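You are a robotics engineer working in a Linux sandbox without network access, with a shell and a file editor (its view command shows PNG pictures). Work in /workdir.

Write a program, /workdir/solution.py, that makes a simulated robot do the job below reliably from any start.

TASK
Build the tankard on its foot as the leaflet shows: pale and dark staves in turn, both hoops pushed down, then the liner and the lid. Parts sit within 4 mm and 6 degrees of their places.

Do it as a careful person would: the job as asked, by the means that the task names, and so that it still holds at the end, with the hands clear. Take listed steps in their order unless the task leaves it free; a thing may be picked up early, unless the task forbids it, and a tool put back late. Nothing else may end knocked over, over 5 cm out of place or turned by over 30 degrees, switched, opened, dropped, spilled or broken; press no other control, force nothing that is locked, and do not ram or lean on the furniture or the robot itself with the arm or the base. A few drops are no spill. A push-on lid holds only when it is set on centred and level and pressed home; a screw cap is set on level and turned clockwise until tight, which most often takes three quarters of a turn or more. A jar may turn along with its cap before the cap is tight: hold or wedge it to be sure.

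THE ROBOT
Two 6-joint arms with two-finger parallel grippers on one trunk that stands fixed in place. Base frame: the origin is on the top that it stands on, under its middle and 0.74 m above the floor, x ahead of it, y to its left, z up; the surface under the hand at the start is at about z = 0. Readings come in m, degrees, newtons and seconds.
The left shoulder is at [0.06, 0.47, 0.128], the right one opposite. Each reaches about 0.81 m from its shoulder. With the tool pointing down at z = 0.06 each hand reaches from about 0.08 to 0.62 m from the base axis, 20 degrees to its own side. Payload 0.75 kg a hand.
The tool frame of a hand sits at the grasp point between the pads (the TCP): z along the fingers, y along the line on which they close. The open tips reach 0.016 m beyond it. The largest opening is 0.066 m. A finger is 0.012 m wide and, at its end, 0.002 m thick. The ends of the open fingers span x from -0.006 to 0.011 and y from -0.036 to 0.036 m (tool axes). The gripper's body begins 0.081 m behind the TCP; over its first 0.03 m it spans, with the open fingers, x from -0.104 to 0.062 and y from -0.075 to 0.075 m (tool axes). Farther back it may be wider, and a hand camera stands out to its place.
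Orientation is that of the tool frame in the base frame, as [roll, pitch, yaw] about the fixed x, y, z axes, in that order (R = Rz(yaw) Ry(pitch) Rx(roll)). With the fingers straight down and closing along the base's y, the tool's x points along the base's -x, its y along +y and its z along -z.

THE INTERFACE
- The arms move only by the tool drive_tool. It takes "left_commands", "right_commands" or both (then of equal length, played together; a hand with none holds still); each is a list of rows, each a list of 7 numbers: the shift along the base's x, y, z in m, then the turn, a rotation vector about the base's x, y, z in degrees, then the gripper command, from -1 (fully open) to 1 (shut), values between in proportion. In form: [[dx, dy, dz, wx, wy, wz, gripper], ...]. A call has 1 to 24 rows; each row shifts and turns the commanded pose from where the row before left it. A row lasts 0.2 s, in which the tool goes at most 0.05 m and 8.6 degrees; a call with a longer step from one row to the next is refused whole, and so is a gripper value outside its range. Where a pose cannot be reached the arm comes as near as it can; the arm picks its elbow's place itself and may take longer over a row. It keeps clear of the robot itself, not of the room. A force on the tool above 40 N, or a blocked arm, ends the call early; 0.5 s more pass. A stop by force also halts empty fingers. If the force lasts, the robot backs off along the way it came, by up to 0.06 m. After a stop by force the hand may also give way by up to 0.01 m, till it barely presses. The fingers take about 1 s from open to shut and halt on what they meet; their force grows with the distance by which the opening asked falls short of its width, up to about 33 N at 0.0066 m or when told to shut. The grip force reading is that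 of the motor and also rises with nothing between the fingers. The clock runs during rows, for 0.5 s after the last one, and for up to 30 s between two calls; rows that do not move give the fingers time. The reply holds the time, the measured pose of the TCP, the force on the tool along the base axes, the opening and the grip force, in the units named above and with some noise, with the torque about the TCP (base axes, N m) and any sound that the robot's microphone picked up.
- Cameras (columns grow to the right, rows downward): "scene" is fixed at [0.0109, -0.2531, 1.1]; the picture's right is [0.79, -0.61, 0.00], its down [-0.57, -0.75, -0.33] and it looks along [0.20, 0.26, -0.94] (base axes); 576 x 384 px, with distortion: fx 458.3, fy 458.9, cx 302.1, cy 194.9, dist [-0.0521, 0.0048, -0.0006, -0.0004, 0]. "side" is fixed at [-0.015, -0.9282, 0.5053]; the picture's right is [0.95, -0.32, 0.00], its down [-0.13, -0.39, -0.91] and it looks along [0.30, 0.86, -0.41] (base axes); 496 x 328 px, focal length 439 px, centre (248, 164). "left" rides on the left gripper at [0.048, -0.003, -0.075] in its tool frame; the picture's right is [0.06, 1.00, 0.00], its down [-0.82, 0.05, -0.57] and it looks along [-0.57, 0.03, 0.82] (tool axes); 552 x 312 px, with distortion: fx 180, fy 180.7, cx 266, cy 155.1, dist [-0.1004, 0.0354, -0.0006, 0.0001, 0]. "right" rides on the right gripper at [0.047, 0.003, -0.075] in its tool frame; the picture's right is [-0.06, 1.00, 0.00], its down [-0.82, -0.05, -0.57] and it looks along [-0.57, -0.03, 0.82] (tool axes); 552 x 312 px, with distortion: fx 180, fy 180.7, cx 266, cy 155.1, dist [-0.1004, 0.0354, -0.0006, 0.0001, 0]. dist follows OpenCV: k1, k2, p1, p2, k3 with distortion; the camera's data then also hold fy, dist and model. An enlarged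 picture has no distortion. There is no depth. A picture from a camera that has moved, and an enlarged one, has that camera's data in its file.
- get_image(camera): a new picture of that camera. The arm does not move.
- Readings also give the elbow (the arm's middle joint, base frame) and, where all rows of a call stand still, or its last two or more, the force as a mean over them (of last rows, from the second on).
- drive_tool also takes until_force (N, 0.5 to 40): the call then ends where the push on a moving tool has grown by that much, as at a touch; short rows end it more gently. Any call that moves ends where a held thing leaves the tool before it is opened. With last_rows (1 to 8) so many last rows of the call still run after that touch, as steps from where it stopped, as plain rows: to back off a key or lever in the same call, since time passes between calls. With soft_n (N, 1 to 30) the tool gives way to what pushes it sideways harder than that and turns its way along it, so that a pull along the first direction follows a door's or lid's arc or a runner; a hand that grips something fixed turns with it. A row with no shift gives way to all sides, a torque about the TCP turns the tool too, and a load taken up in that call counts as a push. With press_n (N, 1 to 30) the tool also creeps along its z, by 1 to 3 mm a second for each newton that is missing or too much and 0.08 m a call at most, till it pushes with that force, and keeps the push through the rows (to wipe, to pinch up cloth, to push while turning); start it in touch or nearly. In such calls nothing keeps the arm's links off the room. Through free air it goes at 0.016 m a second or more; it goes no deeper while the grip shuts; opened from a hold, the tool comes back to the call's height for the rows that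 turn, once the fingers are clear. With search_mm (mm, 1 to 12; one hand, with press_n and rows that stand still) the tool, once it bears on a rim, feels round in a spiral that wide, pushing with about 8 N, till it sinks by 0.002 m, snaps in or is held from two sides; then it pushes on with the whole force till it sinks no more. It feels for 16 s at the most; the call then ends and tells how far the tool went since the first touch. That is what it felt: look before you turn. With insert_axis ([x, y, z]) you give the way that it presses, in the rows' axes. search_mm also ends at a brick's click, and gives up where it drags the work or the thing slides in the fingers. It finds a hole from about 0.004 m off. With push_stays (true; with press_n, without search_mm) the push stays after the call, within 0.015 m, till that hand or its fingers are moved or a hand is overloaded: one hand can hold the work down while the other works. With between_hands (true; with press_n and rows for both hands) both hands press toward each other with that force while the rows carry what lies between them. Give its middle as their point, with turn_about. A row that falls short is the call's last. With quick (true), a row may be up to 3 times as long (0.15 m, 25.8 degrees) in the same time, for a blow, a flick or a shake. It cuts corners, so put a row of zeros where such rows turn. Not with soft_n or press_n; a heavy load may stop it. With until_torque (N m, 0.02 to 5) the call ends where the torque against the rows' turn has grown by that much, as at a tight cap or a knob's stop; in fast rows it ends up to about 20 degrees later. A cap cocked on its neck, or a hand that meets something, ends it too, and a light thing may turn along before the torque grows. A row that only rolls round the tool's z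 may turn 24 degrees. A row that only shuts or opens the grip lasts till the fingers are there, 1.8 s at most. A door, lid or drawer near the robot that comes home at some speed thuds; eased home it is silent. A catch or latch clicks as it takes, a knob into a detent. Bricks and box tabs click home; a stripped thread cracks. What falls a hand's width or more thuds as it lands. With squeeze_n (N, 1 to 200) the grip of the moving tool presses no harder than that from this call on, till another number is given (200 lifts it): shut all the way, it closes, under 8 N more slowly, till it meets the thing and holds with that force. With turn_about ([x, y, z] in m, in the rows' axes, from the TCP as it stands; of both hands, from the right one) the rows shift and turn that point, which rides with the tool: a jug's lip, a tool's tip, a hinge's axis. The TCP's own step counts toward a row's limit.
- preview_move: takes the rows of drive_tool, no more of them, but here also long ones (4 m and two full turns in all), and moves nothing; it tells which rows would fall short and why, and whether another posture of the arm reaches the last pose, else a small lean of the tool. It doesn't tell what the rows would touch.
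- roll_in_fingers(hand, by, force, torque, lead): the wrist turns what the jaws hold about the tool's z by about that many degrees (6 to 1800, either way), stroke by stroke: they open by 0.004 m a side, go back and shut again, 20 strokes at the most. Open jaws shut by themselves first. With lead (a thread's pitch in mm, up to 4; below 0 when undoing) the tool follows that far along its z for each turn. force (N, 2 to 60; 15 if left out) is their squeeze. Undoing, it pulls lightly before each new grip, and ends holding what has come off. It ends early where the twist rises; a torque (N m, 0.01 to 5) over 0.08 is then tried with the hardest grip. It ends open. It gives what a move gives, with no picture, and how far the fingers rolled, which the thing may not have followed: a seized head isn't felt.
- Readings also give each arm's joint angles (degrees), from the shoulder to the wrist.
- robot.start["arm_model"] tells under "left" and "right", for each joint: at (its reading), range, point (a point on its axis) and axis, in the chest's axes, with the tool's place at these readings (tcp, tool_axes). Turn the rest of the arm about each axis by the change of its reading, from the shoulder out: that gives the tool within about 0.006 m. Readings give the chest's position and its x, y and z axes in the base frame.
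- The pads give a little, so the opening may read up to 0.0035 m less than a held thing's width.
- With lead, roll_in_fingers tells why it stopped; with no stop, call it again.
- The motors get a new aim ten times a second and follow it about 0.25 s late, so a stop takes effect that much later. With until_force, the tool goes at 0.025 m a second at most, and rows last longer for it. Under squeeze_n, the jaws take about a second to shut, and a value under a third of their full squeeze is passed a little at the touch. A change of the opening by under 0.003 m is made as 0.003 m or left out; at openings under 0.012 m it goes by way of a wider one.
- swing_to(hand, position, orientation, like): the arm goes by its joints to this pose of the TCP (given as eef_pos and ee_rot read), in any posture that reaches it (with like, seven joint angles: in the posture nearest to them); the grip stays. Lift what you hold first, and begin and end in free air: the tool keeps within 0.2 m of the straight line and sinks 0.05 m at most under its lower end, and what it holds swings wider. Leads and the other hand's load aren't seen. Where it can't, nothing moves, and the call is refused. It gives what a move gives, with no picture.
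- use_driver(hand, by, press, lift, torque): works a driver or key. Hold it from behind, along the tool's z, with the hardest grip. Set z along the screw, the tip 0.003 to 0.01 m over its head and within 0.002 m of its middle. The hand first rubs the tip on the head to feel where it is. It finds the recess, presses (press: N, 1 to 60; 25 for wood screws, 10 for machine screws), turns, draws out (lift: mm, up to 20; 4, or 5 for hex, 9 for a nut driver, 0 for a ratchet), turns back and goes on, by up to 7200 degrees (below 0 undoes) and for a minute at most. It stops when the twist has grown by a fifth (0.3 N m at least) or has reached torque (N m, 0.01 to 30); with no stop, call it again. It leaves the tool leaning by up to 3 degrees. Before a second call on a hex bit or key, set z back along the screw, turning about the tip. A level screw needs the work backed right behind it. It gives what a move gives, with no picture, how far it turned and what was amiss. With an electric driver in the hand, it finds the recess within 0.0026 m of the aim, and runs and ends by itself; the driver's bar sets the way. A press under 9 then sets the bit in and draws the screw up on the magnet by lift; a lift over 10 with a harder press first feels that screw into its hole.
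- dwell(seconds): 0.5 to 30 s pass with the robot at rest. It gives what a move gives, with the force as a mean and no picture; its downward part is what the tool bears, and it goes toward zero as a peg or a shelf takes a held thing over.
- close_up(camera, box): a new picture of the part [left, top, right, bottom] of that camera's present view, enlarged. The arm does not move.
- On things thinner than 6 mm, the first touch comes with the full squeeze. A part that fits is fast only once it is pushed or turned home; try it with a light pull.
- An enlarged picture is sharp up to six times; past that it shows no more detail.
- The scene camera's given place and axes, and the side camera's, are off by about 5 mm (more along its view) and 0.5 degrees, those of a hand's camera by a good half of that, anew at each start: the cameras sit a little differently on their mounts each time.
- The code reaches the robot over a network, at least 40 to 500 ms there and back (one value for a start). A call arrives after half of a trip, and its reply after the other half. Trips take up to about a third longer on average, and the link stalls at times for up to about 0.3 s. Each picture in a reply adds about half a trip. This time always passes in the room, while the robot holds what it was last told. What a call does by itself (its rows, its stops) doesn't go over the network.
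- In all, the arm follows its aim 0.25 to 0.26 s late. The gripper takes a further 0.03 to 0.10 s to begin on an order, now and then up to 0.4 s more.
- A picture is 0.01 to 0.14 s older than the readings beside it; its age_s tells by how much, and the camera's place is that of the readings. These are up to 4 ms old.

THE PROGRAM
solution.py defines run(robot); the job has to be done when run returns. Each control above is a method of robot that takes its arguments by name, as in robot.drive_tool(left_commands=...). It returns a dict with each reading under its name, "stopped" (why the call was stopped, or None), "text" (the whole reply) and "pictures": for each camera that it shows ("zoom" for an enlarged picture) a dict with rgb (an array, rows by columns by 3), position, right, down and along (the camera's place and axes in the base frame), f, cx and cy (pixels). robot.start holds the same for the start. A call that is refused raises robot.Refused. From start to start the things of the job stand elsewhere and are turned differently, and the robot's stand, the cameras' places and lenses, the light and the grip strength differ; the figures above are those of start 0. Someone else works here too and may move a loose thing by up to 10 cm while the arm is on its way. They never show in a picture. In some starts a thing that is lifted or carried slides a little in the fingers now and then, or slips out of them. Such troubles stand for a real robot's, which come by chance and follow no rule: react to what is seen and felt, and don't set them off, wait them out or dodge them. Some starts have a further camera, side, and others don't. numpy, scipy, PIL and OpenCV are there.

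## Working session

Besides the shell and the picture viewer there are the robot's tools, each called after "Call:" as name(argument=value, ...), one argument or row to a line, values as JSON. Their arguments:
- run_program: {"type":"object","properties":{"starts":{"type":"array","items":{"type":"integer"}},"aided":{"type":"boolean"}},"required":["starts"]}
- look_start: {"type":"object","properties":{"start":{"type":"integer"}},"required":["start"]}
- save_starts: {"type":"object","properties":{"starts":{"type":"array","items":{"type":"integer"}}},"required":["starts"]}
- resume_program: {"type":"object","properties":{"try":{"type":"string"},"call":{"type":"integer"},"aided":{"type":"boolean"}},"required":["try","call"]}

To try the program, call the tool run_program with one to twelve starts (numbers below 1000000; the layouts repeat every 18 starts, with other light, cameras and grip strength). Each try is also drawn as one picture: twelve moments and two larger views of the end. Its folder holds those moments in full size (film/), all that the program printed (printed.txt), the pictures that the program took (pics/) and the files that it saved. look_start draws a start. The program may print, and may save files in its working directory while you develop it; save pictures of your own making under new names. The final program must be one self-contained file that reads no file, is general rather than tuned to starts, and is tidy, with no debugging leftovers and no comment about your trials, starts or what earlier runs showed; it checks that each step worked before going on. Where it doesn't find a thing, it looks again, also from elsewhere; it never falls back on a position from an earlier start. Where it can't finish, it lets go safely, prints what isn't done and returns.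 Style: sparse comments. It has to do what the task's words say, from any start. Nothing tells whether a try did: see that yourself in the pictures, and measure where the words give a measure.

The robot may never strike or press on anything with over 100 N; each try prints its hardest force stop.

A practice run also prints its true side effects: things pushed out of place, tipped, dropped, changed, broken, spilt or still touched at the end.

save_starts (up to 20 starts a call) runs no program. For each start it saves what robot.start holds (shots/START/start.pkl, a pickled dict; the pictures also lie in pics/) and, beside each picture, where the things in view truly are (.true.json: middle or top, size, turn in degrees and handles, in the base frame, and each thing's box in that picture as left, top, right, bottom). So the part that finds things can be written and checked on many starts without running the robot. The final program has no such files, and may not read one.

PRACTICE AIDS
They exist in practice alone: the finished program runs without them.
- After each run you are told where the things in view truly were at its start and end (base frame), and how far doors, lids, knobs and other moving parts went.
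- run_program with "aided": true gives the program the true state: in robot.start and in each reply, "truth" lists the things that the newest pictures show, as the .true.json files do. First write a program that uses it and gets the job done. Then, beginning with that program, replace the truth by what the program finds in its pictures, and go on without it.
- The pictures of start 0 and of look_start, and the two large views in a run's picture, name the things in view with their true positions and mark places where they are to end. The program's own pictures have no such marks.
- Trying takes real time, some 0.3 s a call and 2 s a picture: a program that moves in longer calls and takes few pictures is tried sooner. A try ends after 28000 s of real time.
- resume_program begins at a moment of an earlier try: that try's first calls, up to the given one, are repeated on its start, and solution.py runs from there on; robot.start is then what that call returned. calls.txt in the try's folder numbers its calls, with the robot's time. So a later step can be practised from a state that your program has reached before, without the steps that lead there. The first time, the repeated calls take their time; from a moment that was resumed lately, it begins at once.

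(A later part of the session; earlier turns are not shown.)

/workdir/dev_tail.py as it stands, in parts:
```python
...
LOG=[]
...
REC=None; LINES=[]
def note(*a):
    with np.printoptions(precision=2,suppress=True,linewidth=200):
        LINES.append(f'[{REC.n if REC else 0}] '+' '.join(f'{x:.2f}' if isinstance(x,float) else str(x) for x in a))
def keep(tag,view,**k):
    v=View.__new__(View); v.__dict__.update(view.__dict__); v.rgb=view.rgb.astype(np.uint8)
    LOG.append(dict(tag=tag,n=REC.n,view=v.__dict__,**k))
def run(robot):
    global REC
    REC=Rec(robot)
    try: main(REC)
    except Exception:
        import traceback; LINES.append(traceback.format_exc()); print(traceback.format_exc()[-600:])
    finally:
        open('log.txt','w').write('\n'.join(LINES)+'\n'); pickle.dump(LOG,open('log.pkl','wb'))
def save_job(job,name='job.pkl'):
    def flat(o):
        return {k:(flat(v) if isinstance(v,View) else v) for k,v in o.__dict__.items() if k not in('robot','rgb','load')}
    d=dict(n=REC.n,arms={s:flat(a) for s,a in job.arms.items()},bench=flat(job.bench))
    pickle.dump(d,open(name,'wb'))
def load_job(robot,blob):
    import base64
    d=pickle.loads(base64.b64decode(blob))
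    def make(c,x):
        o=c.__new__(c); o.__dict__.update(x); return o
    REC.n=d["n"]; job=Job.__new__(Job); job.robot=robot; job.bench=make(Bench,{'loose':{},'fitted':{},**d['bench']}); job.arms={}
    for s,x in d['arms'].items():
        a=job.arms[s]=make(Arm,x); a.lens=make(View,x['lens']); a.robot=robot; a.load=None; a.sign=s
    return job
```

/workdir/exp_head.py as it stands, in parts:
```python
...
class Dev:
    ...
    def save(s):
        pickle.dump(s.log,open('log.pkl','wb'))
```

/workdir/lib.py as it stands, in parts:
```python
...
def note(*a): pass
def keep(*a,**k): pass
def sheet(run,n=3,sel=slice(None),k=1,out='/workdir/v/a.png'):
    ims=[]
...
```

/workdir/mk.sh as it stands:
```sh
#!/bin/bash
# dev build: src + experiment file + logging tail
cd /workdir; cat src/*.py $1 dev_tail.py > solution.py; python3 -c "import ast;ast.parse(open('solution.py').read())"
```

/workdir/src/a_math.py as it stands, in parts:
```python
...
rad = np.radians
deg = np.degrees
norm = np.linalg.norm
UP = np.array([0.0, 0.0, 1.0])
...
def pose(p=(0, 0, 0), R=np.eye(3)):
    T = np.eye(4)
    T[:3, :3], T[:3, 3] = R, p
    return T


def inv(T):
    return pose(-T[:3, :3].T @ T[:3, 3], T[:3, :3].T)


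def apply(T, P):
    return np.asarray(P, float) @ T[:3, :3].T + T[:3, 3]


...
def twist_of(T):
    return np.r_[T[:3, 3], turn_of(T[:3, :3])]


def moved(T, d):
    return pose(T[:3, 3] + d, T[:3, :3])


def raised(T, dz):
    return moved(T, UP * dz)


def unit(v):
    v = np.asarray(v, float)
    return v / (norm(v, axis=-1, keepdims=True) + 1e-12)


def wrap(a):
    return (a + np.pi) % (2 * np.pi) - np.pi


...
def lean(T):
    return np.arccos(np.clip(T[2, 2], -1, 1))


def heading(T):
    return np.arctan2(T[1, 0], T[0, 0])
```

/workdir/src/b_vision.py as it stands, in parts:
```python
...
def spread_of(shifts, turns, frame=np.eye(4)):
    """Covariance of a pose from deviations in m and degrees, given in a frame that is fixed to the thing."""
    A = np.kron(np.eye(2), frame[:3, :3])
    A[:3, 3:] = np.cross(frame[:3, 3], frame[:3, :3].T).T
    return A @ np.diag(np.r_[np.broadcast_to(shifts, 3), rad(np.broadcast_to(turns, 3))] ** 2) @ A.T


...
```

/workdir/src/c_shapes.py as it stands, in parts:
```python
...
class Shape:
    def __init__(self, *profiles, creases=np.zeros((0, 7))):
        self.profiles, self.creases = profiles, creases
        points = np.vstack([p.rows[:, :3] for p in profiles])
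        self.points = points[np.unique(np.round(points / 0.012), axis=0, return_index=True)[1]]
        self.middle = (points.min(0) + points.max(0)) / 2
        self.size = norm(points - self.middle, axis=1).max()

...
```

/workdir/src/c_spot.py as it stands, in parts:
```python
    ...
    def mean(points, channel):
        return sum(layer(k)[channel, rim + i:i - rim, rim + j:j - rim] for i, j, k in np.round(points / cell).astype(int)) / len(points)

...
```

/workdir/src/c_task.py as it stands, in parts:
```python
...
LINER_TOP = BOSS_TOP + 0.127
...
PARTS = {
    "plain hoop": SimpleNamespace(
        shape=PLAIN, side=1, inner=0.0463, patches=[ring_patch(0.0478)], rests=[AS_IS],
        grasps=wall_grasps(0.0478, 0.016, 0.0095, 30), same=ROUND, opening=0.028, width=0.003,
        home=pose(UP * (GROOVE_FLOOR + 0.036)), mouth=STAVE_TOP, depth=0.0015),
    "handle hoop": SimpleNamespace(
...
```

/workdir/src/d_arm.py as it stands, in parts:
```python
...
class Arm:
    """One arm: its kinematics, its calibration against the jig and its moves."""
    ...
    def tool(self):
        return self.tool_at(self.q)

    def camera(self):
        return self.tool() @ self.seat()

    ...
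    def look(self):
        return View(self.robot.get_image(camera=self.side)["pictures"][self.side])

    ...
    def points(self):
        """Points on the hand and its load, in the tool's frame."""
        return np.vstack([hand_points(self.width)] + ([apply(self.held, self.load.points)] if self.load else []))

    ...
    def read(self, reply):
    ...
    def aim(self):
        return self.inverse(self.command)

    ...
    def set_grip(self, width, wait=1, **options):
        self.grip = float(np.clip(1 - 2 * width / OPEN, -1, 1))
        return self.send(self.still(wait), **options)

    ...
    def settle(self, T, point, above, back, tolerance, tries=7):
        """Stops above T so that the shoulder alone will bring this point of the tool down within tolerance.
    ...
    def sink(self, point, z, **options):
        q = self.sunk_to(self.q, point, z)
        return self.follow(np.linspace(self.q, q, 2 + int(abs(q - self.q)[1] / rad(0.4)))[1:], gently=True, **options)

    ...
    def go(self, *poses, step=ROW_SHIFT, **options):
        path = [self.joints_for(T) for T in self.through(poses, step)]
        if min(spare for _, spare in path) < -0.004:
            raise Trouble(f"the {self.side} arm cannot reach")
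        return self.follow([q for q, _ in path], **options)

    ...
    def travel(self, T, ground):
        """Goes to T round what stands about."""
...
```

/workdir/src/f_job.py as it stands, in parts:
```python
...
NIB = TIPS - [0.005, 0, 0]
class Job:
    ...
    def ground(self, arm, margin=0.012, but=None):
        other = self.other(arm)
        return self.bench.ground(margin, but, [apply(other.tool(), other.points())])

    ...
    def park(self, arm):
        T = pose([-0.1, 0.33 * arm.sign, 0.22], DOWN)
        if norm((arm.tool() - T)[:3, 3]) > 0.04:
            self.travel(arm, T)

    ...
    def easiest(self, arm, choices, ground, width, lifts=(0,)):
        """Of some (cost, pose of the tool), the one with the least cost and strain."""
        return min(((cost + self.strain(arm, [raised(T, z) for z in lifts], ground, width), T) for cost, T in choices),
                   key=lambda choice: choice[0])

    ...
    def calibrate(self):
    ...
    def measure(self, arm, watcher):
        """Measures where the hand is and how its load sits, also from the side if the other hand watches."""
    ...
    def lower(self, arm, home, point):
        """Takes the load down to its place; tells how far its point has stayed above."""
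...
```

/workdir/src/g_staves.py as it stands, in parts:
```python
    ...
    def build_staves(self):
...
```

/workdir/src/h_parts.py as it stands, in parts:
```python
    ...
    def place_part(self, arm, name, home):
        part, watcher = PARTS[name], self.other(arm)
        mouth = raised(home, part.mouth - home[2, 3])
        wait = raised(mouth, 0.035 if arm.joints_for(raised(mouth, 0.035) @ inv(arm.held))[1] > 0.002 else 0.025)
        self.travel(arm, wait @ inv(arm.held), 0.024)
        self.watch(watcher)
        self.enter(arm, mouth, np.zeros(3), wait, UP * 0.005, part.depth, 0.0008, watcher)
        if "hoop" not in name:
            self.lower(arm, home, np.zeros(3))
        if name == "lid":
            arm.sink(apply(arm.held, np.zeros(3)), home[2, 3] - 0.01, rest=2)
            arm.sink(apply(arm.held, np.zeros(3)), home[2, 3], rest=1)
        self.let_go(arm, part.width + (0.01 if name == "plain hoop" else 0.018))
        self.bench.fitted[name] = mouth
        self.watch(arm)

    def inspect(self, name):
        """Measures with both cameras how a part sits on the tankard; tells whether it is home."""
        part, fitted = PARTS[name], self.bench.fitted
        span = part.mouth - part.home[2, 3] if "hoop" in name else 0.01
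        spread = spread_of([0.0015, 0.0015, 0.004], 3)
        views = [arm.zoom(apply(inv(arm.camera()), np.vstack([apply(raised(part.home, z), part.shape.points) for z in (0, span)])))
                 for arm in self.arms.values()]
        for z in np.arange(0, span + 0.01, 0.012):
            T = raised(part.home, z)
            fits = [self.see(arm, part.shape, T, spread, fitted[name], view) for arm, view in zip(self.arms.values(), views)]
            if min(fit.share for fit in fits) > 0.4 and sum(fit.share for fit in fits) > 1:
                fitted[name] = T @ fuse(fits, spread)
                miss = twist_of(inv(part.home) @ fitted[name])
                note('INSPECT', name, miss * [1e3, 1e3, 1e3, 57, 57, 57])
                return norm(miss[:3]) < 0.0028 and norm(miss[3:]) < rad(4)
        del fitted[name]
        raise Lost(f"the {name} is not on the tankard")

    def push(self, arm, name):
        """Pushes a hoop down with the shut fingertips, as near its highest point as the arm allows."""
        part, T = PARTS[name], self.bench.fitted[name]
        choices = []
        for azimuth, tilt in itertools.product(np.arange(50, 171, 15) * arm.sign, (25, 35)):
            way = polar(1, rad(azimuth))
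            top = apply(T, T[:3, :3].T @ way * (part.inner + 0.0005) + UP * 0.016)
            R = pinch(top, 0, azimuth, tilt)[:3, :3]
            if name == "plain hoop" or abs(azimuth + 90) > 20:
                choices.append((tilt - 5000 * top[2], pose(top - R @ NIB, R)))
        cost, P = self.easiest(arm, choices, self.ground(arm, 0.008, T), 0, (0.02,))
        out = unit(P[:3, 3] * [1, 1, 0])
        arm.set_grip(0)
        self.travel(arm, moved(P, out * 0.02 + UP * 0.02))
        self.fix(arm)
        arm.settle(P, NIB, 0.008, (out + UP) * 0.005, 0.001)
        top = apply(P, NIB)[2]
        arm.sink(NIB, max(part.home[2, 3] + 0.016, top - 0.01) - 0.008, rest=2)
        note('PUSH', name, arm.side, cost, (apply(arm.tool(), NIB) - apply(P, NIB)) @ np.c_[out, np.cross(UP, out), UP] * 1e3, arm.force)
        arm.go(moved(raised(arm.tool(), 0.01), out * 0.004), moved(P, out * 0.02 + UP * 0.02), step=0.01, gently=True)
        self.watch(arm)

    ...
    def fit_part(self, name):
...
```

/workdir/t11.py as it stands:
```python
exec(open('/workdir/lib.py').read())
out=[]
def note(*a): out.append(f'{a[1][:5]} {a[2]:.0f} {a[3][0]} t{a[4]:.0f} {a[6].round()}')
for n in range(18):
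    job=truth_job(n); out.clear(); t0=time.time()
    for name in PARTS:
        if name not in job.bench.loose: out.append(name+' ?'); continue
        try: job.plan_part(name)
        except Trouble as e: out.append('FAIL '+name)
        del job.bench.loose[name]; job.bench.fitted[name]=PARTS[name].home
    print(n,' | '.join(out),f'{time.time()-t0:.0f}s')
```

```bash
cd /workdir; python3 - <<'E'
import re
p='src/h_parts.py'; s=open(p).read()
s=s.replace('''        if "hoop" not in name:
            self.lower(arm, home, np.zeros(3))
        if name == "lid":
''','''        if name == "liner":
            arm.go(raised(home, 0.015) @ inv(arm.held), step=0.005)
            self.measure(arm, watcher)
            top = apply(arm.held, part.shape.top)
            arm.settle(home @ inv(arm.held), top, 0.007, UP * 0.005, 0.0007)
            arm.sink(top, LINER_TOP - 0.004, rest=2)
            note('seat', twist_of(inv(home) @ arm.tool() @ arm.held) * [1e3, 1e3, 1e3, 57, 57, 57], arm.force)
        if name == "lid":
''')
s=s.replace("spread = spread_of([0.0015, 0.0015, 0.004], 3)\n","spread = spread_of([0.0015, 0.0015, 0.004], 3, pose(part.shape.top))\n")
s=s.replace('''                miss = twist_of(inv(part.home) @ fitted[name])
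                note('INSPECT', name, miss * [1e3, 1e3, 1e3, 57, 57, 57])
                return norm(miss[:3]) < 0.0028 and norm(miss[3:]) < rad(4)
''','''                miss = apply(fitted[name], part.shape.top) - apply(part.home, part.shape.top)
                note('INSPECT', name, miss * 1e3, deg(lean(fitted[name])), deg(wrap(heading(fitted[name]) - heading(part.home))))
                tell(name)
                return miss[2] < 0.002 and norm(miss) < 0.005 and lean(fitted[name]) < rad(3.5)
''')
s=s.replace('''                choices.append((tilt - 5000 * top[2], pose(top - R @ NIB, R)))
        cost, P = self.easiest(arm, choices, self.ground(arm, 0.008, T), 0, (0.02,))
        out = unit(P[:3, 3] * [1, 1, 0])
        arm.set_grip(0)
        self.travel(arm, moved(P, out * 0.02 + UP * 0.02))
''','''                choices.append((tilt - 5000 * (top - T[:3, 3])[2], pose(top - R @ NIB + (way + UP) * 0.02, R)))
        cost, near = self.easiest(arm, choices, self.ground(arm, 0.008, T), 0)
        out = unit(apply(near, NIB) * [1, 1, 0])
        P = moved(near, (out + UP) * -0.02)
        arm.set_grip(0)
        self.travel(arm, near)
''')
s=s.replace("top - 0.01) - 0.008, rest=2)","top - 0.01) - 0.004, rest=2)")
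s=s.replace("moved(P, out * 0.02 + UP * 0.02), step=0.01, gently=True)","near, step=0.01, gently=True)")
open(p,'w').write(s)
p='src/c_shapes.py'; s=open(p).read()
s=s.replace("        self.middle = (points.min(0) + points.max(0)) / 2\n","        self.middle, self.top = (points.min(0) + points.max(0)) / 2, UP * points[:, 2].max()\n")
open(p,'w').write(s)
p='lib.py'; s=open(p).read()
s=s.replace("def keep(*a,**k): pass","def keep(*a,**k): pass\ndef tell(*a): pass")
open(p,'w').write(s)
p='dev_tail.py'; s=open(p).read()
s=s.replace("def run(robot):",'''TRACE=[]; FOOTXY=[]
_read=Arm.read
def _traced(self,reply):
    _read(self,reply)
    if hasattr(self,'command') and not reply['stopped']:
        TRACE.append(np.r_[REC.n,self.sign,self.aim(),self.q,self.force,reply[self.side+'_moment'],self.way,self.load is not None])
Arm.read=_traced
def tell(tag):
    if 'truth' not in REC.start: return
    things=REC.get_image(camera='scene')['truth']
    things=things['things'] if isinstance(things,dict) else things
    if not FOOTXY: FOOTXY.append(FOOT_GUESS[0])
    f=np.r_[FOOTXY[0],0]; out=[]
    st=[t for t in things if 'stave' in t['name'] and norm((np.array(t['centre'])-f)[:2])<0.07]
    if st: out+=[len(st),'staves',(np.mean([t['centre'] for t in st],0)-f)*1e3,'zmax',max(t['centre'][2] for t in st)*1e3,'tilt',max(t['tilt'] for t in st)]
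    for t in things:
        if 'stave' not in t['name'] and norm((np.array(t['centre'])-f)[:2])<0.07: out+=['|',t['name'].split()[0],(np.array(t['centre'])-f)*1e3,t['tilt']]+[t['yaw']]*('handle' in t['name'])
    note('TRUTH',tag,*out)
FOOT_GUESS=[]
def set_foot(job):
    p=job.bench.jig[:2,3]; FOOT_GUESS[:]=[np.array([min((.27,.32,.37),key=lambda v:abs(v-p[0])),min((.01,-.04),key=lambda v:abs(v-p[1]))])]
def run(robot):''')
s=s.replace("pickle.dump(LOG,open('log.pkl','wb'))","pickle.dump(LOG,open('log.pkl','wb')); np.save('trace.npy',np.array(TRACE))")
s=s.replace("    return job\n","    set_foot(job); return job\n")
open(p,'w').write(s)
E
cat > e11.py <<'E'

def main(robot):
    job=Job(robot); set_foot(job); job.calibrate()
    try:
        job.build_staves(); tell('staves'); save_job(job)
        for name in PARTS:
            job.fit_part(name); save_job(job,name.split()[0]+'.pkl')
        for arm in job.arms.values(): job.park(arm)
        tell('end'); print('done')
    except Trouble as e:
        note('TROUBLE',str(e)); print(e); tell('fail')
        for arm in job.arms.values(): keep('fail',arm.look(),cam=arm.camera())
E
./mk.sh e11.py; python3 t11.py 2>&1 | tail -5
```

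```text
13 plain 11 l t0 [-45. -16.] | FAIL handle hoop | liner 16 l t15 [24. 21.] | lid 11 r t10 [1. 2.] 2s
14 plain 47 l t20 [-46. -14.] | handl 5 r t15 [  0. -78.] | liner 41 l t35 [24. 21.] | lid 11 r t10 [1. 2.] 1s
15 plain 12 l t0 [27. 40.] | handl 8 r t15 [  0. -78.] | liner 22 l t20 [24. 21.] | lid 15 r t15 [1. 1.] 2s
16 plain 14 l t0 [ 4. 48.] | handl 2 r t15 [  0. -78.] | liner 28 l t25 [-32.  -2.] | lid 1 r t0 [2. 3.] 2s
17 plain 24 l t0 [-21.  43.] | handl 6 r t15 [  0. -78.] | liner 33 l t30 [-30. -10.] | lid 5 r t5 [1. 2.] 2s
```

Call:
run_program(
  starts=[0,1,2,3,6,8,10,16],
  aided=true,
)

```text
start 0: the program ran to its end; ended at 774 s after 518 calls; force stops 0; side effects: none; picture: runs/020_start0/film.png
truly, at the start (base frame, m): pale stave middle [0.212, 0.105, 0.067], turned -180.0 degrees; pale stave middle [0.257, 0.105, 0.067], turned -180.0 degrees; pale stave middle [0.302, 0.105, 0.067], turned -180.0 degrees; pale stave middle [0.347, 0.105, 0.067], turned -180.0 degrees; pale stave middle [0.392, 0.105, 0.067], turned -180.0 degrees; pale stave middle [0.437, 0.105, 0.067], turned -180.0 degrees; dark stave middle [0.213, -0.184, 0.067], turned 0.0 degrees; dark stave middle [0.258, -0.184, 0.067], turned 0.0 degrees; dark stave middle [0.303, -0.184, 0.067], turned 0.0 degrees; dark stave middle [0.348, -0.184, 0.067], turned 0.0 degrees; dark stave middle [0.393, -0.184, 0.067], turned 0.0 degrees; dark stave middle [0.438, -0.184, 0.067], turned 0.0 degrees; plain hoop middle [0.119, 0.286, 0.008], turned 166.0 degrees; handle hoop middle [0.339, -0.383, 0.016], turned -160.0 degrees; steel liner middle [0.329, 0.244, 0.064], turned 71.0 degrees; tankard lid middle [0.498, -0.362, 0.022], turned -164.0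 degrees
truly, at the end (base frame, m): pale stave middle [0.299, -0.006, 0.071], turned -149.0 degrees; pale stave middle [0.278, -0.041, 0.071], turned -90.0 degrees; pale stave middle [0.299, -0.076, 0.071], turned -30.0 degrees; pale stave middle [0.34, -0.076, 0.071], turned 30.0 degrees; pale stave middle [0.36, -0.04, 0.071], turned 91.0 degrees; pale stave middle [0.339, -0.005, 0.071], turned 150.0 degrees; dark stave middle [0.284, -0.021, 0.071], turned -120.0 degrees; dark stave middle [0.284, -0.061, 0.071], turned -59.0 degrees; dark stave middle [0.319, -0.081, 0.071], turned 1.0 degrees; dark stave middle [0.355, -0.061, 0.071], turned 61.0 degrees; dark stave middle [0.319, 0.0, 0.071], turned 180.0 degrees; dark stave middle [0.354, -0.02, 0.071], turned 120.0 degrees; plain hoop middle [0.319, -0.041, 0.052], turned -102.0 degrees; handle hoop middle [0.32, -0.061, 0.083], turned -88.0 degrees; steel liner middle [0.329, 0.244, 0.064], turned 71.0 degrees; tankard lid middle [0.498, -0.362, 0.022], turned -164.0 degrees
the handle hoop was not found

start 1: the program ran to its end; ended at 975 s after 547 calls; force stops 0; side effects: none; picture: runs/020_start1/film.png
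truly, at the start (base frame, m): pale stave middle [0.262, 0.155, 0.067], turned -180.0 degrees; pale stave middle [0.307, 0.155, 0.067], turned -180.0 degrees; pale stave middle [0.352, 0.155, 0.067], turned -180.0 degrees; pale stave middle [0.397, 0.155, 0.067], turned -180.0 degrees; pale stave middle [0.442, 0.155, 0.067], turned -180.0 degrees; pale stave middle [0.487, 0.155, 0.067], turned -180.0 degrees; dark stave middle [0.263, -0.134, 0.067], turned 0.0 degrees; dark stave middle [0.308, -0.134, 0.067], turned 0.0 degrees; dark stave middle [0.353, -0.134, 0.067], turned 0.0 degrees; dark stave middle [0.398, -0.134, 0.067], turned 0.0 degrees; dark stave middle [0.443, -0.134, 0.067], turned 0.0 degrees; dark stave middle [0.488, -0.134, 0.067], turned 0.0 degrees; plain hoop middle [0.223, 0.038, 0.008], turned -59.0 degrees; handle hoop middle [0.248, -0.372, 0.016], turned 132.0 degrees; steel liner middle [0.41, 0.252, 0.064], turned -153.0 degrees; tankard lid middle [0.452, -0.326, 0.022], turned -80.0 degrees
truly, at the end (base frame, m): pale stave middle [0.351, 0.043, 0.071], turned -150.0 degrees; pale stave middle [0.331, 0.007, 0.071], turned -89.0 degrees; pale stave middle [0.354, -0.028, 0.071], turned -29.0 degrees; pale stave middle [0.394, -0.027, 0.071], turned 31.0 degrees; pale stave middle [0.413, 0.009, 0.071], turned 92.0 degrees; pale stave middle [0.393, 0.044, 0.071], turned 152.0 degrees; dark stave middle [0.336, 0.028, 0.071], turned -120.0 degrees; dark stave middle [0.338, -0.013, 0.071], turned -60.0 degrees; dark stave middle [0.374, -0.033, 0.071], turned 1.0 degrees; dark stave middle [0.372, 0.049, 0.071], turned -179.0 degrees; dark stave middle [0.409, -0.011, 0.071], turned 62.0 degrees; dark stave middle [0.408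, 0.029, 0.071], turned 122.0 degrees; plain hoop middle [0.372, 0.009, 0.052], turned -105.0 degrees; handle hoop middle [0.372, -0.012, 0.083], turned -94.0 degrees; steel liner middle [0.41, 0.252, 0.064], turned -153.0 degrees; tankard lid middle [0.452, -0.326, 0.022], turned -80.0 degrees
the handle hoop does not go down

start 2: the program ran to its end; ended at 796 s after 486 calls; force stops 0; side effects: none; picture: runs/020_start2/film.png
truly, at the start (base frame, m): pale stave middle [0.263, 0.105, 0.067], turned -180.0 degrees; pale stave middle [0.308, 0.105, 0.067], turned -180.0 degrees; pale stave middle [0.353, 0.105, 0.067], turned -180.0 degrees; pale stave middle [0.398, 0.105, 0.067], turned -180.0 degrees; pale stave middle [0.443, 0.105, 0.067], turned -180.0 degrees; pale stave middle [0.488, 0.105, 0.067], turned -180.0 degrees; dark stave middle [0.262, -0.185, 0.067], turned 0.0 degrees; dark stave middle [0.307, -0.185, 0.067], turned 0.0 degrees; dark stave middle [0.352, -0.185, 0.067], turned 0.0 degrees; dark stave middle [0.397, -0.185, 0.067], turned 0.0 degrees; dark stave middle [0.442, -0.185, 0.067], turned 0.0 degrees; dark stave middle [0.487, -0.185, 0.067], turned 0.0 degrees; plain hoop middle [0.255, 0.264, 0.008], turned -172.0 degrees; handle hoop middle [0.217, -0.345, 0.016], turned -12.0 degrees; steel liner middle [0.39, 0.242, 0.064], turned 67.0 degrees; tankard lid middle [0.472, -0.375, 0.022], turned -37.0 degrees
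truly, at the end (base frame, m): pale stave middle [0.348, -0.007, 0.071], turned -148.0 degrees; pale stave middle [0.329, -0.043, 0.071], turned -89.0 degrees; pale stave middle [0.35, -0.078, 0.071], turned -30.0 degrees; pale stave middle [0.391, -0.077, 0.071], turned 29.0 degrees; pale stave middle [0.412, -0.042, 0.071], turned 88.0 degrees; pale stave middle [0.389, -0.005, 0.071], turned 154.0 degrees; dark stave middle [0.334, -0.023, 0.071], turned -119.0 degrees; dark stave middle [0.335, -0.063, 0.071], turned -59.0 degrees; dark stave middle [0.371, -0.083, 0.071], turned 0.0 degrees; dark stave middle [0.406, -0.062, 0.071], turned 58.0 degrees; dark stave middle [0.368, -0.001, 0.071], turned -177.0 degrees; dark stave middle [0.396, -0.025, 0.031], turned 119.0 degrees; plain hoop middle [0.37, -0.041, 0.052], turned 161.0 degrees; handle hoop middle [0.369, -0.063, 0.085], turned -92.0 degrees; steel liner middle [0.371, -0.043, 0.098], turned 28.0 degrees; tankard lid middle [0.472, -0.375, 0.022], turned -37.0 degrees
the liner does not sit right

start 3: the program ran to its end; ended at 107 s after 61 calls; force stops 0; side effects: none; picture: runs/020_start3/film.png
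truly, at the start (base frame, m): pale stave middle [0.262, 0.155, 0.067], turned -180.0 degrees; pale stave middle [0.307, 0.155, 0.067], turned -180.0 degrees; pale stave middle [0.352, 0.155, 0.067], turned -180.0 degrees; pale stave middle [0.397, 0.155, 0.067], turned -180.0 degrees; pale stave middle [0.442, 0.155, 0.067], turned -180.0 degrees; pale stave middle [0.487, 0.155, 0.067], turned -180.0 degrees; dark stave middle [0.263, -0.134, 0.067], turned 0.0 degrees; dark stave middle [0.308, -0.134, 0.067], turned 0.0 degrees; dark stave middle [0.353, -0.134, 0.067], turned 0.0 degrees; dark stave middle [0.398, -0.134, 0.067], turned 0.0 degrees; dark stave middle [0.443, -0.134, 0.067], turned 0.0 degrees; dark stave middle [0.488, -0.134, 0.067], turned 0.0 degrees; plain hoop middle [0.154, 0.057, 0.008], turned -82.0 degrees; handle hoop middle [0.136, -0.19, 0.016], turned -96.0 degrees; steel liner middle [0.464, 0.265, 0.064], turned -108.0 degrees; tankard lid middle [0.551, -0.29, 0.022], turned 86.0 degrees
truly, at the end (base frame, m): pale stave middle [0.262, 0.155, 0.067], turned -180.0 degrees; pale stave middle [0.307, 0.155, 0.067], turned -180.0 degrees; pale stave middle [0.352, 0.155, 0.067], turned -180.0 degrees; pale stave middle [0.397, 0.155, 0.067], turned -180.0 degrees; pale stave middle [0.442, 0.155, 0.067], turned -180.0 degrees; pale stave middle [0.487, 0.155, 0.067], turned -180.0 degrees; dark stave middle [0.263, -0.134, 0.067], turned 0.0 degrees; dark stave middle [0.308, -0.134, 0.067], turned 0.0 degrees; dark stave middle [0.353, -0.134, 0.067], turned 0.0 degrees; dark stave middle [0.398, -0.134, 0.067], turned 0.0 degrees; dark stave middle [0.443, -0.134, 0.067], turned 0.0 degrees; dark stave middle [0.391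, 0.008, 0.031], turned 86.0 degrees; plain hoop middle [0.154, 0.057, 0.008], turned -82.0 degrees; handle hoop middle [0.136, -0.19, 0.016], turned -96.0 degrees; steel liner middle [0.464, 0.265, 0.064], turned -108.0 degrees; tankard lid middle [0.551, -0.29, 0.022], turned 86.0 degrees
the fingers missed it

start 6: the program ran to its end; ended at 803 s after 460 calls; force stops 0; side effects: tk handle is still touched; picture: runs/020_start6/film.png
truly, at the start (base frame, m): pale stave middle [0.212, 0.155, 0.067], turned -180.0 degrees; pale stave middle [0.257, 0.155, 0.067], turned -180.0 degrees; pale stave middle [0.302, 0.155, 0.067], turned -180.0 degrees; pale stave middle [0.347, 0.155, 0.067], turned -180.0 degrees; pale stave middle [0.392, 0.155, 0.067], turned -180.0 degrees; pale stave middle [0.437, 0.155, 0.067], turned -180.0 degrees; dark stave middle [0.213, -0.134, 0.067], turned 0.0 degrees; dark stave middle [0.258, -0.134, 0.067], turned 0.0 degrees; dark stave middle [0.303, -0.134, 0.067], turned 0.0 degrees; dark stave middle [0.348, -0.134, 0.067], turned 0.0 degrees; dark stave middle [0.393, -0.134, 0.067], turned 0.0 degrees; dark stave middle [0.438, -0.134, 0.067], turned 0.0 degrees; plain hoop middle [0.329, 0.261, 0.008], turned -112.0 degrees; handle hoop middle [0.317, -0.391, 0.016], turned 89.0 degrees; steel liner middle [0.095, 0.22, 0.064], turned -64.0 degrees; tankard lid middle [0.099, -0.138, 0.022], turned -152.0 degrees
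truly, at the end (base frame, m): pale stave middle [0.3, 0.047, 0.071], turned -150.0 degrees; pale stave middle [0.279, 0.012, 0.071], turned -91.0 degrees; pale stave middle [0.297, -0.025, 0.071], turned -31.0 degrees; pale stave middle [0.343, -0.024, 0.071], turned 32.0 degrees; pale stave middle [0.361, 0.012, 0.071], turned 91.0 degrees; pale stave middle [0.34, 0.047, 0.071], turned 151.0 degrees; dark stave middle [0.285, 0.032, 0.071], turned -120.0 degrees; dark stave middle [0.284, -0.009, 0.071], turned -61.0 degrees; dark stave middle [0.32, -0.019, 0.079], turned 0.0 degrees; dark stave middle [0.357, -0.008, 0.071], turned 62.0 degrees; dark stave middle [0.32, 0.052, 0.071], turned -180.0 degrees; dark stave middle [0.355, 0.032, 0.071], turned 121.0 degrees; plain hoop middle [0.321, 0.01, 0.052], turned -156.0 degrees; handle hoop middle [0.32, -0.009, 0.151], turned -88.0 degrees; steel liner middle [0.095, 0.22, 0.064], turned -64.0 degrees; tankard lid middle [0.099, -0.138, 0.022], turned -152.0 degrees
the right arm cannot reach

start 8: the program ran to its end; ended at 114 s after 61 calls; force stops 0; side effects: none; picture: runs/020_start8/film.png
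truly, at the start (base frame, m): pale stave middle [0.262, 0.155, 0.067], turned -180.0 degrees; pale stave middle [0.307, 0.155, 0.067], turned -180.0 degrees; pale stave middle [0.352, 0.155, 0.067], turned -180.0 degrees; pale stave middle [0.397, 0.155, 0.067], turned -180.0 degrees; pale stave middle [0.442, 0.155, 0.067], turned -180.0 degrees; pale stave middle [0.487, 0.155, 0.067], turned -180.0 degrees; dark stave middle [0.263, -0.134, 0.067], turned 0.0 degrees; dark stave middle [0.308, -0.134, 0.067], turned 0.0 degrees; dark stave middle [0.353, -0.134, 0.067], turned 0.0 degrees; dark stave middle [0.398, -0.134, 0.067], turned 0.0 degrees; dark stave middle [0.443, -0.134, 0.067], turned 0.0 degrees; dark stave middle [0.488, -0.134, 0.067], turned 0.0 degrees; plain hoop middle [0.341, 0.265, 0.008], turned -67.0 degrees; handle hoop middle [0.315, -0.252, 0.041], turned -180.0 degrees; steel liner middle [0.535, 0.325, 0.064], turned 128.0 degrees; tankard lid middle [0.481, -0.279, 0.022], turned -97.0 degrees
truly, at the end (base frame, m): pale stave middle [0.262, 0.155, 0.067], turned -180.0 degrees; pale stave middle [0.307, 0.155, 0.067], turned -180.0 degrees; pale stave middle [0.352, 0.155, 0.067], turned -180.0 degrees; pale stave middle [0.397, 0.155, 0.067], turned -180.0 degrees; pale stave middle [0.442, 0.155, 0.067], turned -180.0 degrees; pale stave middle [0.487, 0.155, 0.067], turned -180.0 degrees; dark stave middle [0.263, -0.134, 0.067], turned 0.0 degrees; dark stave middle [0.308, -0.134, 0.067], turned 0.0 degrees; dark stave middle [0.353, -0.134, 0.067], turned 0.0 degrees; dark stave middle [0.398, -0.134, 0.067], turned 0.0 degrees; dark stave middle [0.443, -0.134, 0.067], turned 0.0 degrees; dark stave middle [0.39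, 0.009, 0.031], turned 84.0 degrees; plain hoop middle [0.341, 0.265, 0.008], turned -67.0 degrees; handle hoop middle [0.315, -0.252, 0.041], turned -180.0 degrees; steel liner middle [0.535, 0.325, 0.064], turned 128.0 degrees; tankard lid middle [0.481, -0.279, 0.022], turned -97.0 degrees
the fingers missed it

start 10: the program ran to its end; ended at 837 s after 564 calls; force stops 0; side effects: none; picture: runs/020_start10/film.png
truly, at the start (base frame, m): pale stave middle [0.263, 0.105, 0.067], turned -180.0 degrees; pale stave middle [0.308, 0.105, 0.067], turned -180.0 degrees; pale stave middle [0.353, 0.105, 0.067], turned -180.0 degrees; pale stave middle [0.398, 0.105, 0.067], turned -180.0 degrees; pale stave middle [0.443, 0.105, 0.067], turned -180.0 degrees; pale stave middle [0.488, 0.105, 0.067], turned -180.0 degrees; dark stave middle [0.262, -0.185, 0.067], turned 0.0 degrees; dark stave middle [0.307, -0.185, 0.067], turned 0.0 degrees; dark stave middle [0.352, -0.185, 0.067], turned 0.0 degrees; dark stave middle [0.397, -0.185, 0.067], turned 0.0 degrees; dark stave middle [0.442, -0.185, 0.067], turned 0.0 degrees; dark stave middle [0.487, -0.185, 0.067], turned 0.0 degrees; plain hoop middle [0.38, 0.216, 0.008], turned 117.0 degrees; handle hoop middle [0.315, -0.302, 0.041], turned -180.0 degrees; steel liner middle [0.18, 0.028, 0.064], turned 44.0 degrees; tankard lid middle [0.535, -0.321, 0.022], turned 122.0 degrees
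truly, at the end (base frame, m): pale stave middle [0.35, -0.005, 0.071], turned -150.0 degrees; pale stave middle [0.329, -0.04, 0.071], turned -89.0 degrees; pale stave middle [0.351, -0.075, 0.071], turned -30.0 degrees; pale stave middle [0.392, -0.075, 0.071], turned 30.0 degrees; pale stave middle [0.412, -0.04, 0.071], turned 91.0 degrees; pale stave middle [0.391, -0.005, 0.071], turned 150.0 degrees; dark stave middle [0.335, -0.02, 0.071], turned -120.0 degrees; dark stave middle [0.335, -0.061, 0.071], turned -59.0 degrees; dark stave middle [0.371, -0.081, 0.071], turned 0.0 degrees; dark stave middle [0.407, -0.061, 0.071], turned 60.0 degrees; dark stave middle [0.37, 0.0, 0.071], turned 180.0 degrees; dark stave middle [0.406, -0.02, 0.071], turned 121.0 degrees; plain hoop middle [0.371, -0.039, 0.052], turned 2.0 degrees; handle hoop middle [0.371, -0.06, 0.085], turned -90.0 degrees; steel liner middle [0.18, 0.028, 0.064], turned 44.0 degrees; tankard lid middle [0.535, -0.321, 0.022], turned 122.0 degrees
the handle hoop was not found

start 16: the program ran to its end; ended at 679 s after 406 calls; force stops 0; side effects: none; picture: runs/020_start16/film.png
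truly, at the start (base frame, m): pale stave middle [0.162, 0.105, 0.067], turned -180.0 degrees; pale stave middle [0.207, 0.105, 0.067], turned -180.0 degrees; pale stave middle [0.252, 0.105, 0.067], turned -180.0 degrees; pale stave middle [0.297, 0.105, 0.067], turned -180.0 degrees; pale stave middle [0.342, 0.105, 0.067], turned -180.0 degrees; pale stave middle [0.387, 0.105, 0.067], turned -180.0 degrees; dark stave middle [0.163, -0.184, 0.067], turned 0.0 degrees; dark stave middle [0.208, -0.184, 0.067], turned 0.0 degrees; dark stave middle [0.253, -0.184, 0.067], turned 0.0 degrees; dark stave middle [0.298, -0.184, 0.067], turned 0.0 degrees; dark stave middle [0.343, -0.184, 0.067], turned 0.0 degrees; dark stave middle [0.388, -0.184, 0.067], turned 0.0 degrees; plain hoop middle [0.068, 0.288, 0.008], turned 36.0 degrees; handle hoop middle [0.018, -0.224, 0.016], turned -80.0 degrees; steel liner middle [0.457, 0.278, 0.064], turned 2.0 degrees; tankard lid middle [0.366, -0.281, 0.022], turned 99.0 degrees
truly, at the end (base frame, m): pale stave middle [0.25, -0.004, 0.071], turned -149.0 degrees; pale stave middle [0.229, -0.043, 0.071], turned -89.0 degrees; pale stave middle [0.251, -0.077, 0.071], turned -29.0 degrees; pale stave middle [0.291, -0.076, 0.071], turned 30.0 degrees; pale stave middle [0.312, -0.038, 0.071], turned 91.0 degrees; pale stave middle [0.291, -0.004, 0.071], turned 151.0 degrees; dark stave middle [0.233, -0.022, 0.071], turned -119.0 degrees; dark stave middle [0.235, -0.063, 0.071], turned -59.0 degrees; dark stave middle [0.271, -0.082, 0.071], turned 1.0 degrees; dark stave middle [0.307, -0.059, 0.071], turned 60.0 degrees; dark stave middle [0.27, 0.002, 0.071], turned -179.0 degrees; dark stave middle [0.306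, -0.018, 0.071], turned 121.0 degrees; plain hoop middle [0.068, 0.288, 0.008], turned 36.0 degrees; handle hoop middle [0.018, -0.224, 0.016], turned -80.0 degrees; steel liner middle [0.457, 0.278, 0.064], turned 2.0 degrees; tankard lid middle [0.366, -0.281, 0.022], turned 99.0 degrees
the plain hoop was not found
```

```bash
cd /workdir; for s in 3 8; do echo == $s; tail -22 runs/020_start$s/log.txt | cut -c1-150; done
```

```text
== 3
[25] PLAN 30 (-1, 5) [('right', 0, 20), ('left', 30, 20)]
[28] fix right (70, 0.84) [-1.01  0.07 -0.52 -0.06 -0.09  0.08]
[30] settle [0.64 0.1  0.  ] -0.79 [-0.06  0.25 -0.31  0.21  0.17 -0.14] [1 1 1 1 1 1]
[31] width 7.80 [ 0.62  0.53 -1.93]
[34] see right 110 0.81 [-0.19  1.01 -0.44  0.37 -0.15  0.46]
[35] fix right (387, 0.85) [ 0.33  0.26  0.55 -0.05  0.08  0.02]
[37] settle [ 0.13 -7.08 -0.  ] 3.07 [-0.18  0.39 -0.14 -0.91  0.18 -0.38] [1 1 1 1 1 1]
[38] settle [ 0.08 -7.63 -0.  ] 1.81 [-0.53  0.27  0.38 -0.42 -0.23  0.19] [1 0 0 1 0 1]
[39] settle [ 0.04 -3.94 -0.  ] 3.22 [-0.03  0.13  0.36 -0.61 -0.22 -0.5 ] [1 0 0 1 0 1]
[40] settle [-1.  -3.9 -0. ] 3.65 [-0.39  0.04  0.5  -0.   -0.17  0.32] [1 0 0 1 0 1]
[41] settle [ 2.07 -0.15 -0.  ] 1.76 [ 0.03  0.61 -0.13 -0.01 -0.23 -0.72] [1 1 1 1 1 1]
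[42] settle [ 1.94  1.43 -0.  ] 3.37 [ 0.32  0.65 -0.52 -0.32  0.02 -0.12] [0 1 1 0 1 0]
[43] settle [ 0.73 -2.06 -0.  ] 4.34 [-0.23 -0.17  0.84  0.08 -0.76 -0.01] [1 1 1 1 1 1]
[44] entry [ 1.87 -1.26 -6.01 -0.12  0.09 -0.75]
[45] seat [ 6.31 -1.89  0.46 -0.36 -1.05  0.19] [19.6 16.9  6.6]
[48] see right 41 0.25 [ 0.26 -0.64 -0.69  3.09 -0.1   1.08]
[52] fix left (269, 0.78) [ 0.01  0.29  0.21  0.02 -0.07  0.01]
[54] settle [-1.37  1.58  0.  ] -1.98 [ 0.23  0.21 -0.08 -0.18  0.51  0.01] [1 1 1 1 1 1]
[55] settle [0.87 0.73 0.  ] -0.45 [-0.01  0.22 -0.33  0.25  0.09 -0.01] [1 1 1 1 1 1]
[56] width 0.00 [ 1.04 -0.19 -0.75]
[58] TROUBLE the fingers missed it
[59] TRUTH fail 1 staves [21. -2. 31.] zmax 31.00 tilt 90
== 8
[25] fix right (391, 0.73) [ 0.02 -0.01 -0.09  0.02  0.08 -0.02]
[25] PLAN 30 (-1, 5) [('right', 0, 20), ('left', 30, 15)]
[28] fix right (65, 0.76) [-0.01 -0.07 -0.33  0.01 -0.04 -0.01]
[30] settle [-0.16  0.21  0.  ] -0.87 [ 0.   -0.09  0.33  0.01 -0.34 -0.21] [1 1 1 1 1 1]
[31] width 7.60 [-0.24 -0.59 -3.43]
[34] see right 108 0.84 [ 1.05  0.11 -0.08 -0.06 -0.11 -0.02]
[35] fix right (381, 0.76) [ 0.16  0.08  0.28 -0.02  0.08  0.03]
[37] settle [ 1.74 -7.74 -0.  ] 2.42 [-0.28  0.39  0.04 -0.83 -0.28 -0.37] [1 1 1 1 1 1]
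[38] settle [ 4.31 -9.49  0.  ] -0.02 [-0.8   0.79 -0.1  -0.18 -0.61 -0.18] [1 1 1 1 1 1]
[39] settle [ 2.35 -3.68 -0.  ] 4.64 [ 0.04  0.71 -0.92 -0.73  0.3  -0.26] [1 1 1 1 1 1]
[40] settle [ 1.3 -4.6 -0. ] 4.28 [-0.46  0.24  0.08  0.04 -0.25  0.04] [1 1 1 1 1 1]
[41] settle [ 0.53 -0.15  0.  ] 6.05 [ 0.16 -0.15  0.43 -0.27 -0.41 -0.48] [1 1 1 1 1 1]
[42] entry [-1.6  -1.39 -6.36 -0.6  -0.08  0.41]
[43] seat [ 9.16 -4.65  1.08 -0.28 -0.89 -0.03] [9.8 8.6 0.8]
[46] see right 35 0.26 [-0.37  2.59  3.14  1.97 -2.89  0.72]
[50] fix left (265, 0.8) [ 0.33 -0.09  0.37  0.06 -0.05  0.07]
[52] settle [1.18 0.57 0.  ] -0.25 [-0.03  0.56 -0.99  0.26  0.65  0.09] [1 1 1 1 1 1]
[53] settle [-0.18  1.23  0.  ] -8.59 [ 0.09  0.6   0.48  0.07 -0.4  -0.29] [0 1 1 0 1 0]
[54] settle [-0.55  0.76  0.01] -10.32 [ 0.15  0.66  0.72 -0.23 -0.53  0.15] [1 0 0 1 0 1]
[56] width 0.00 [ -1.36   2.86 -11.56]
[58] TROUBLE the fingers missed it
[59] TRUTH fail 1 staves [20. -1. 31.] zmax 31.00 tilt 90
```

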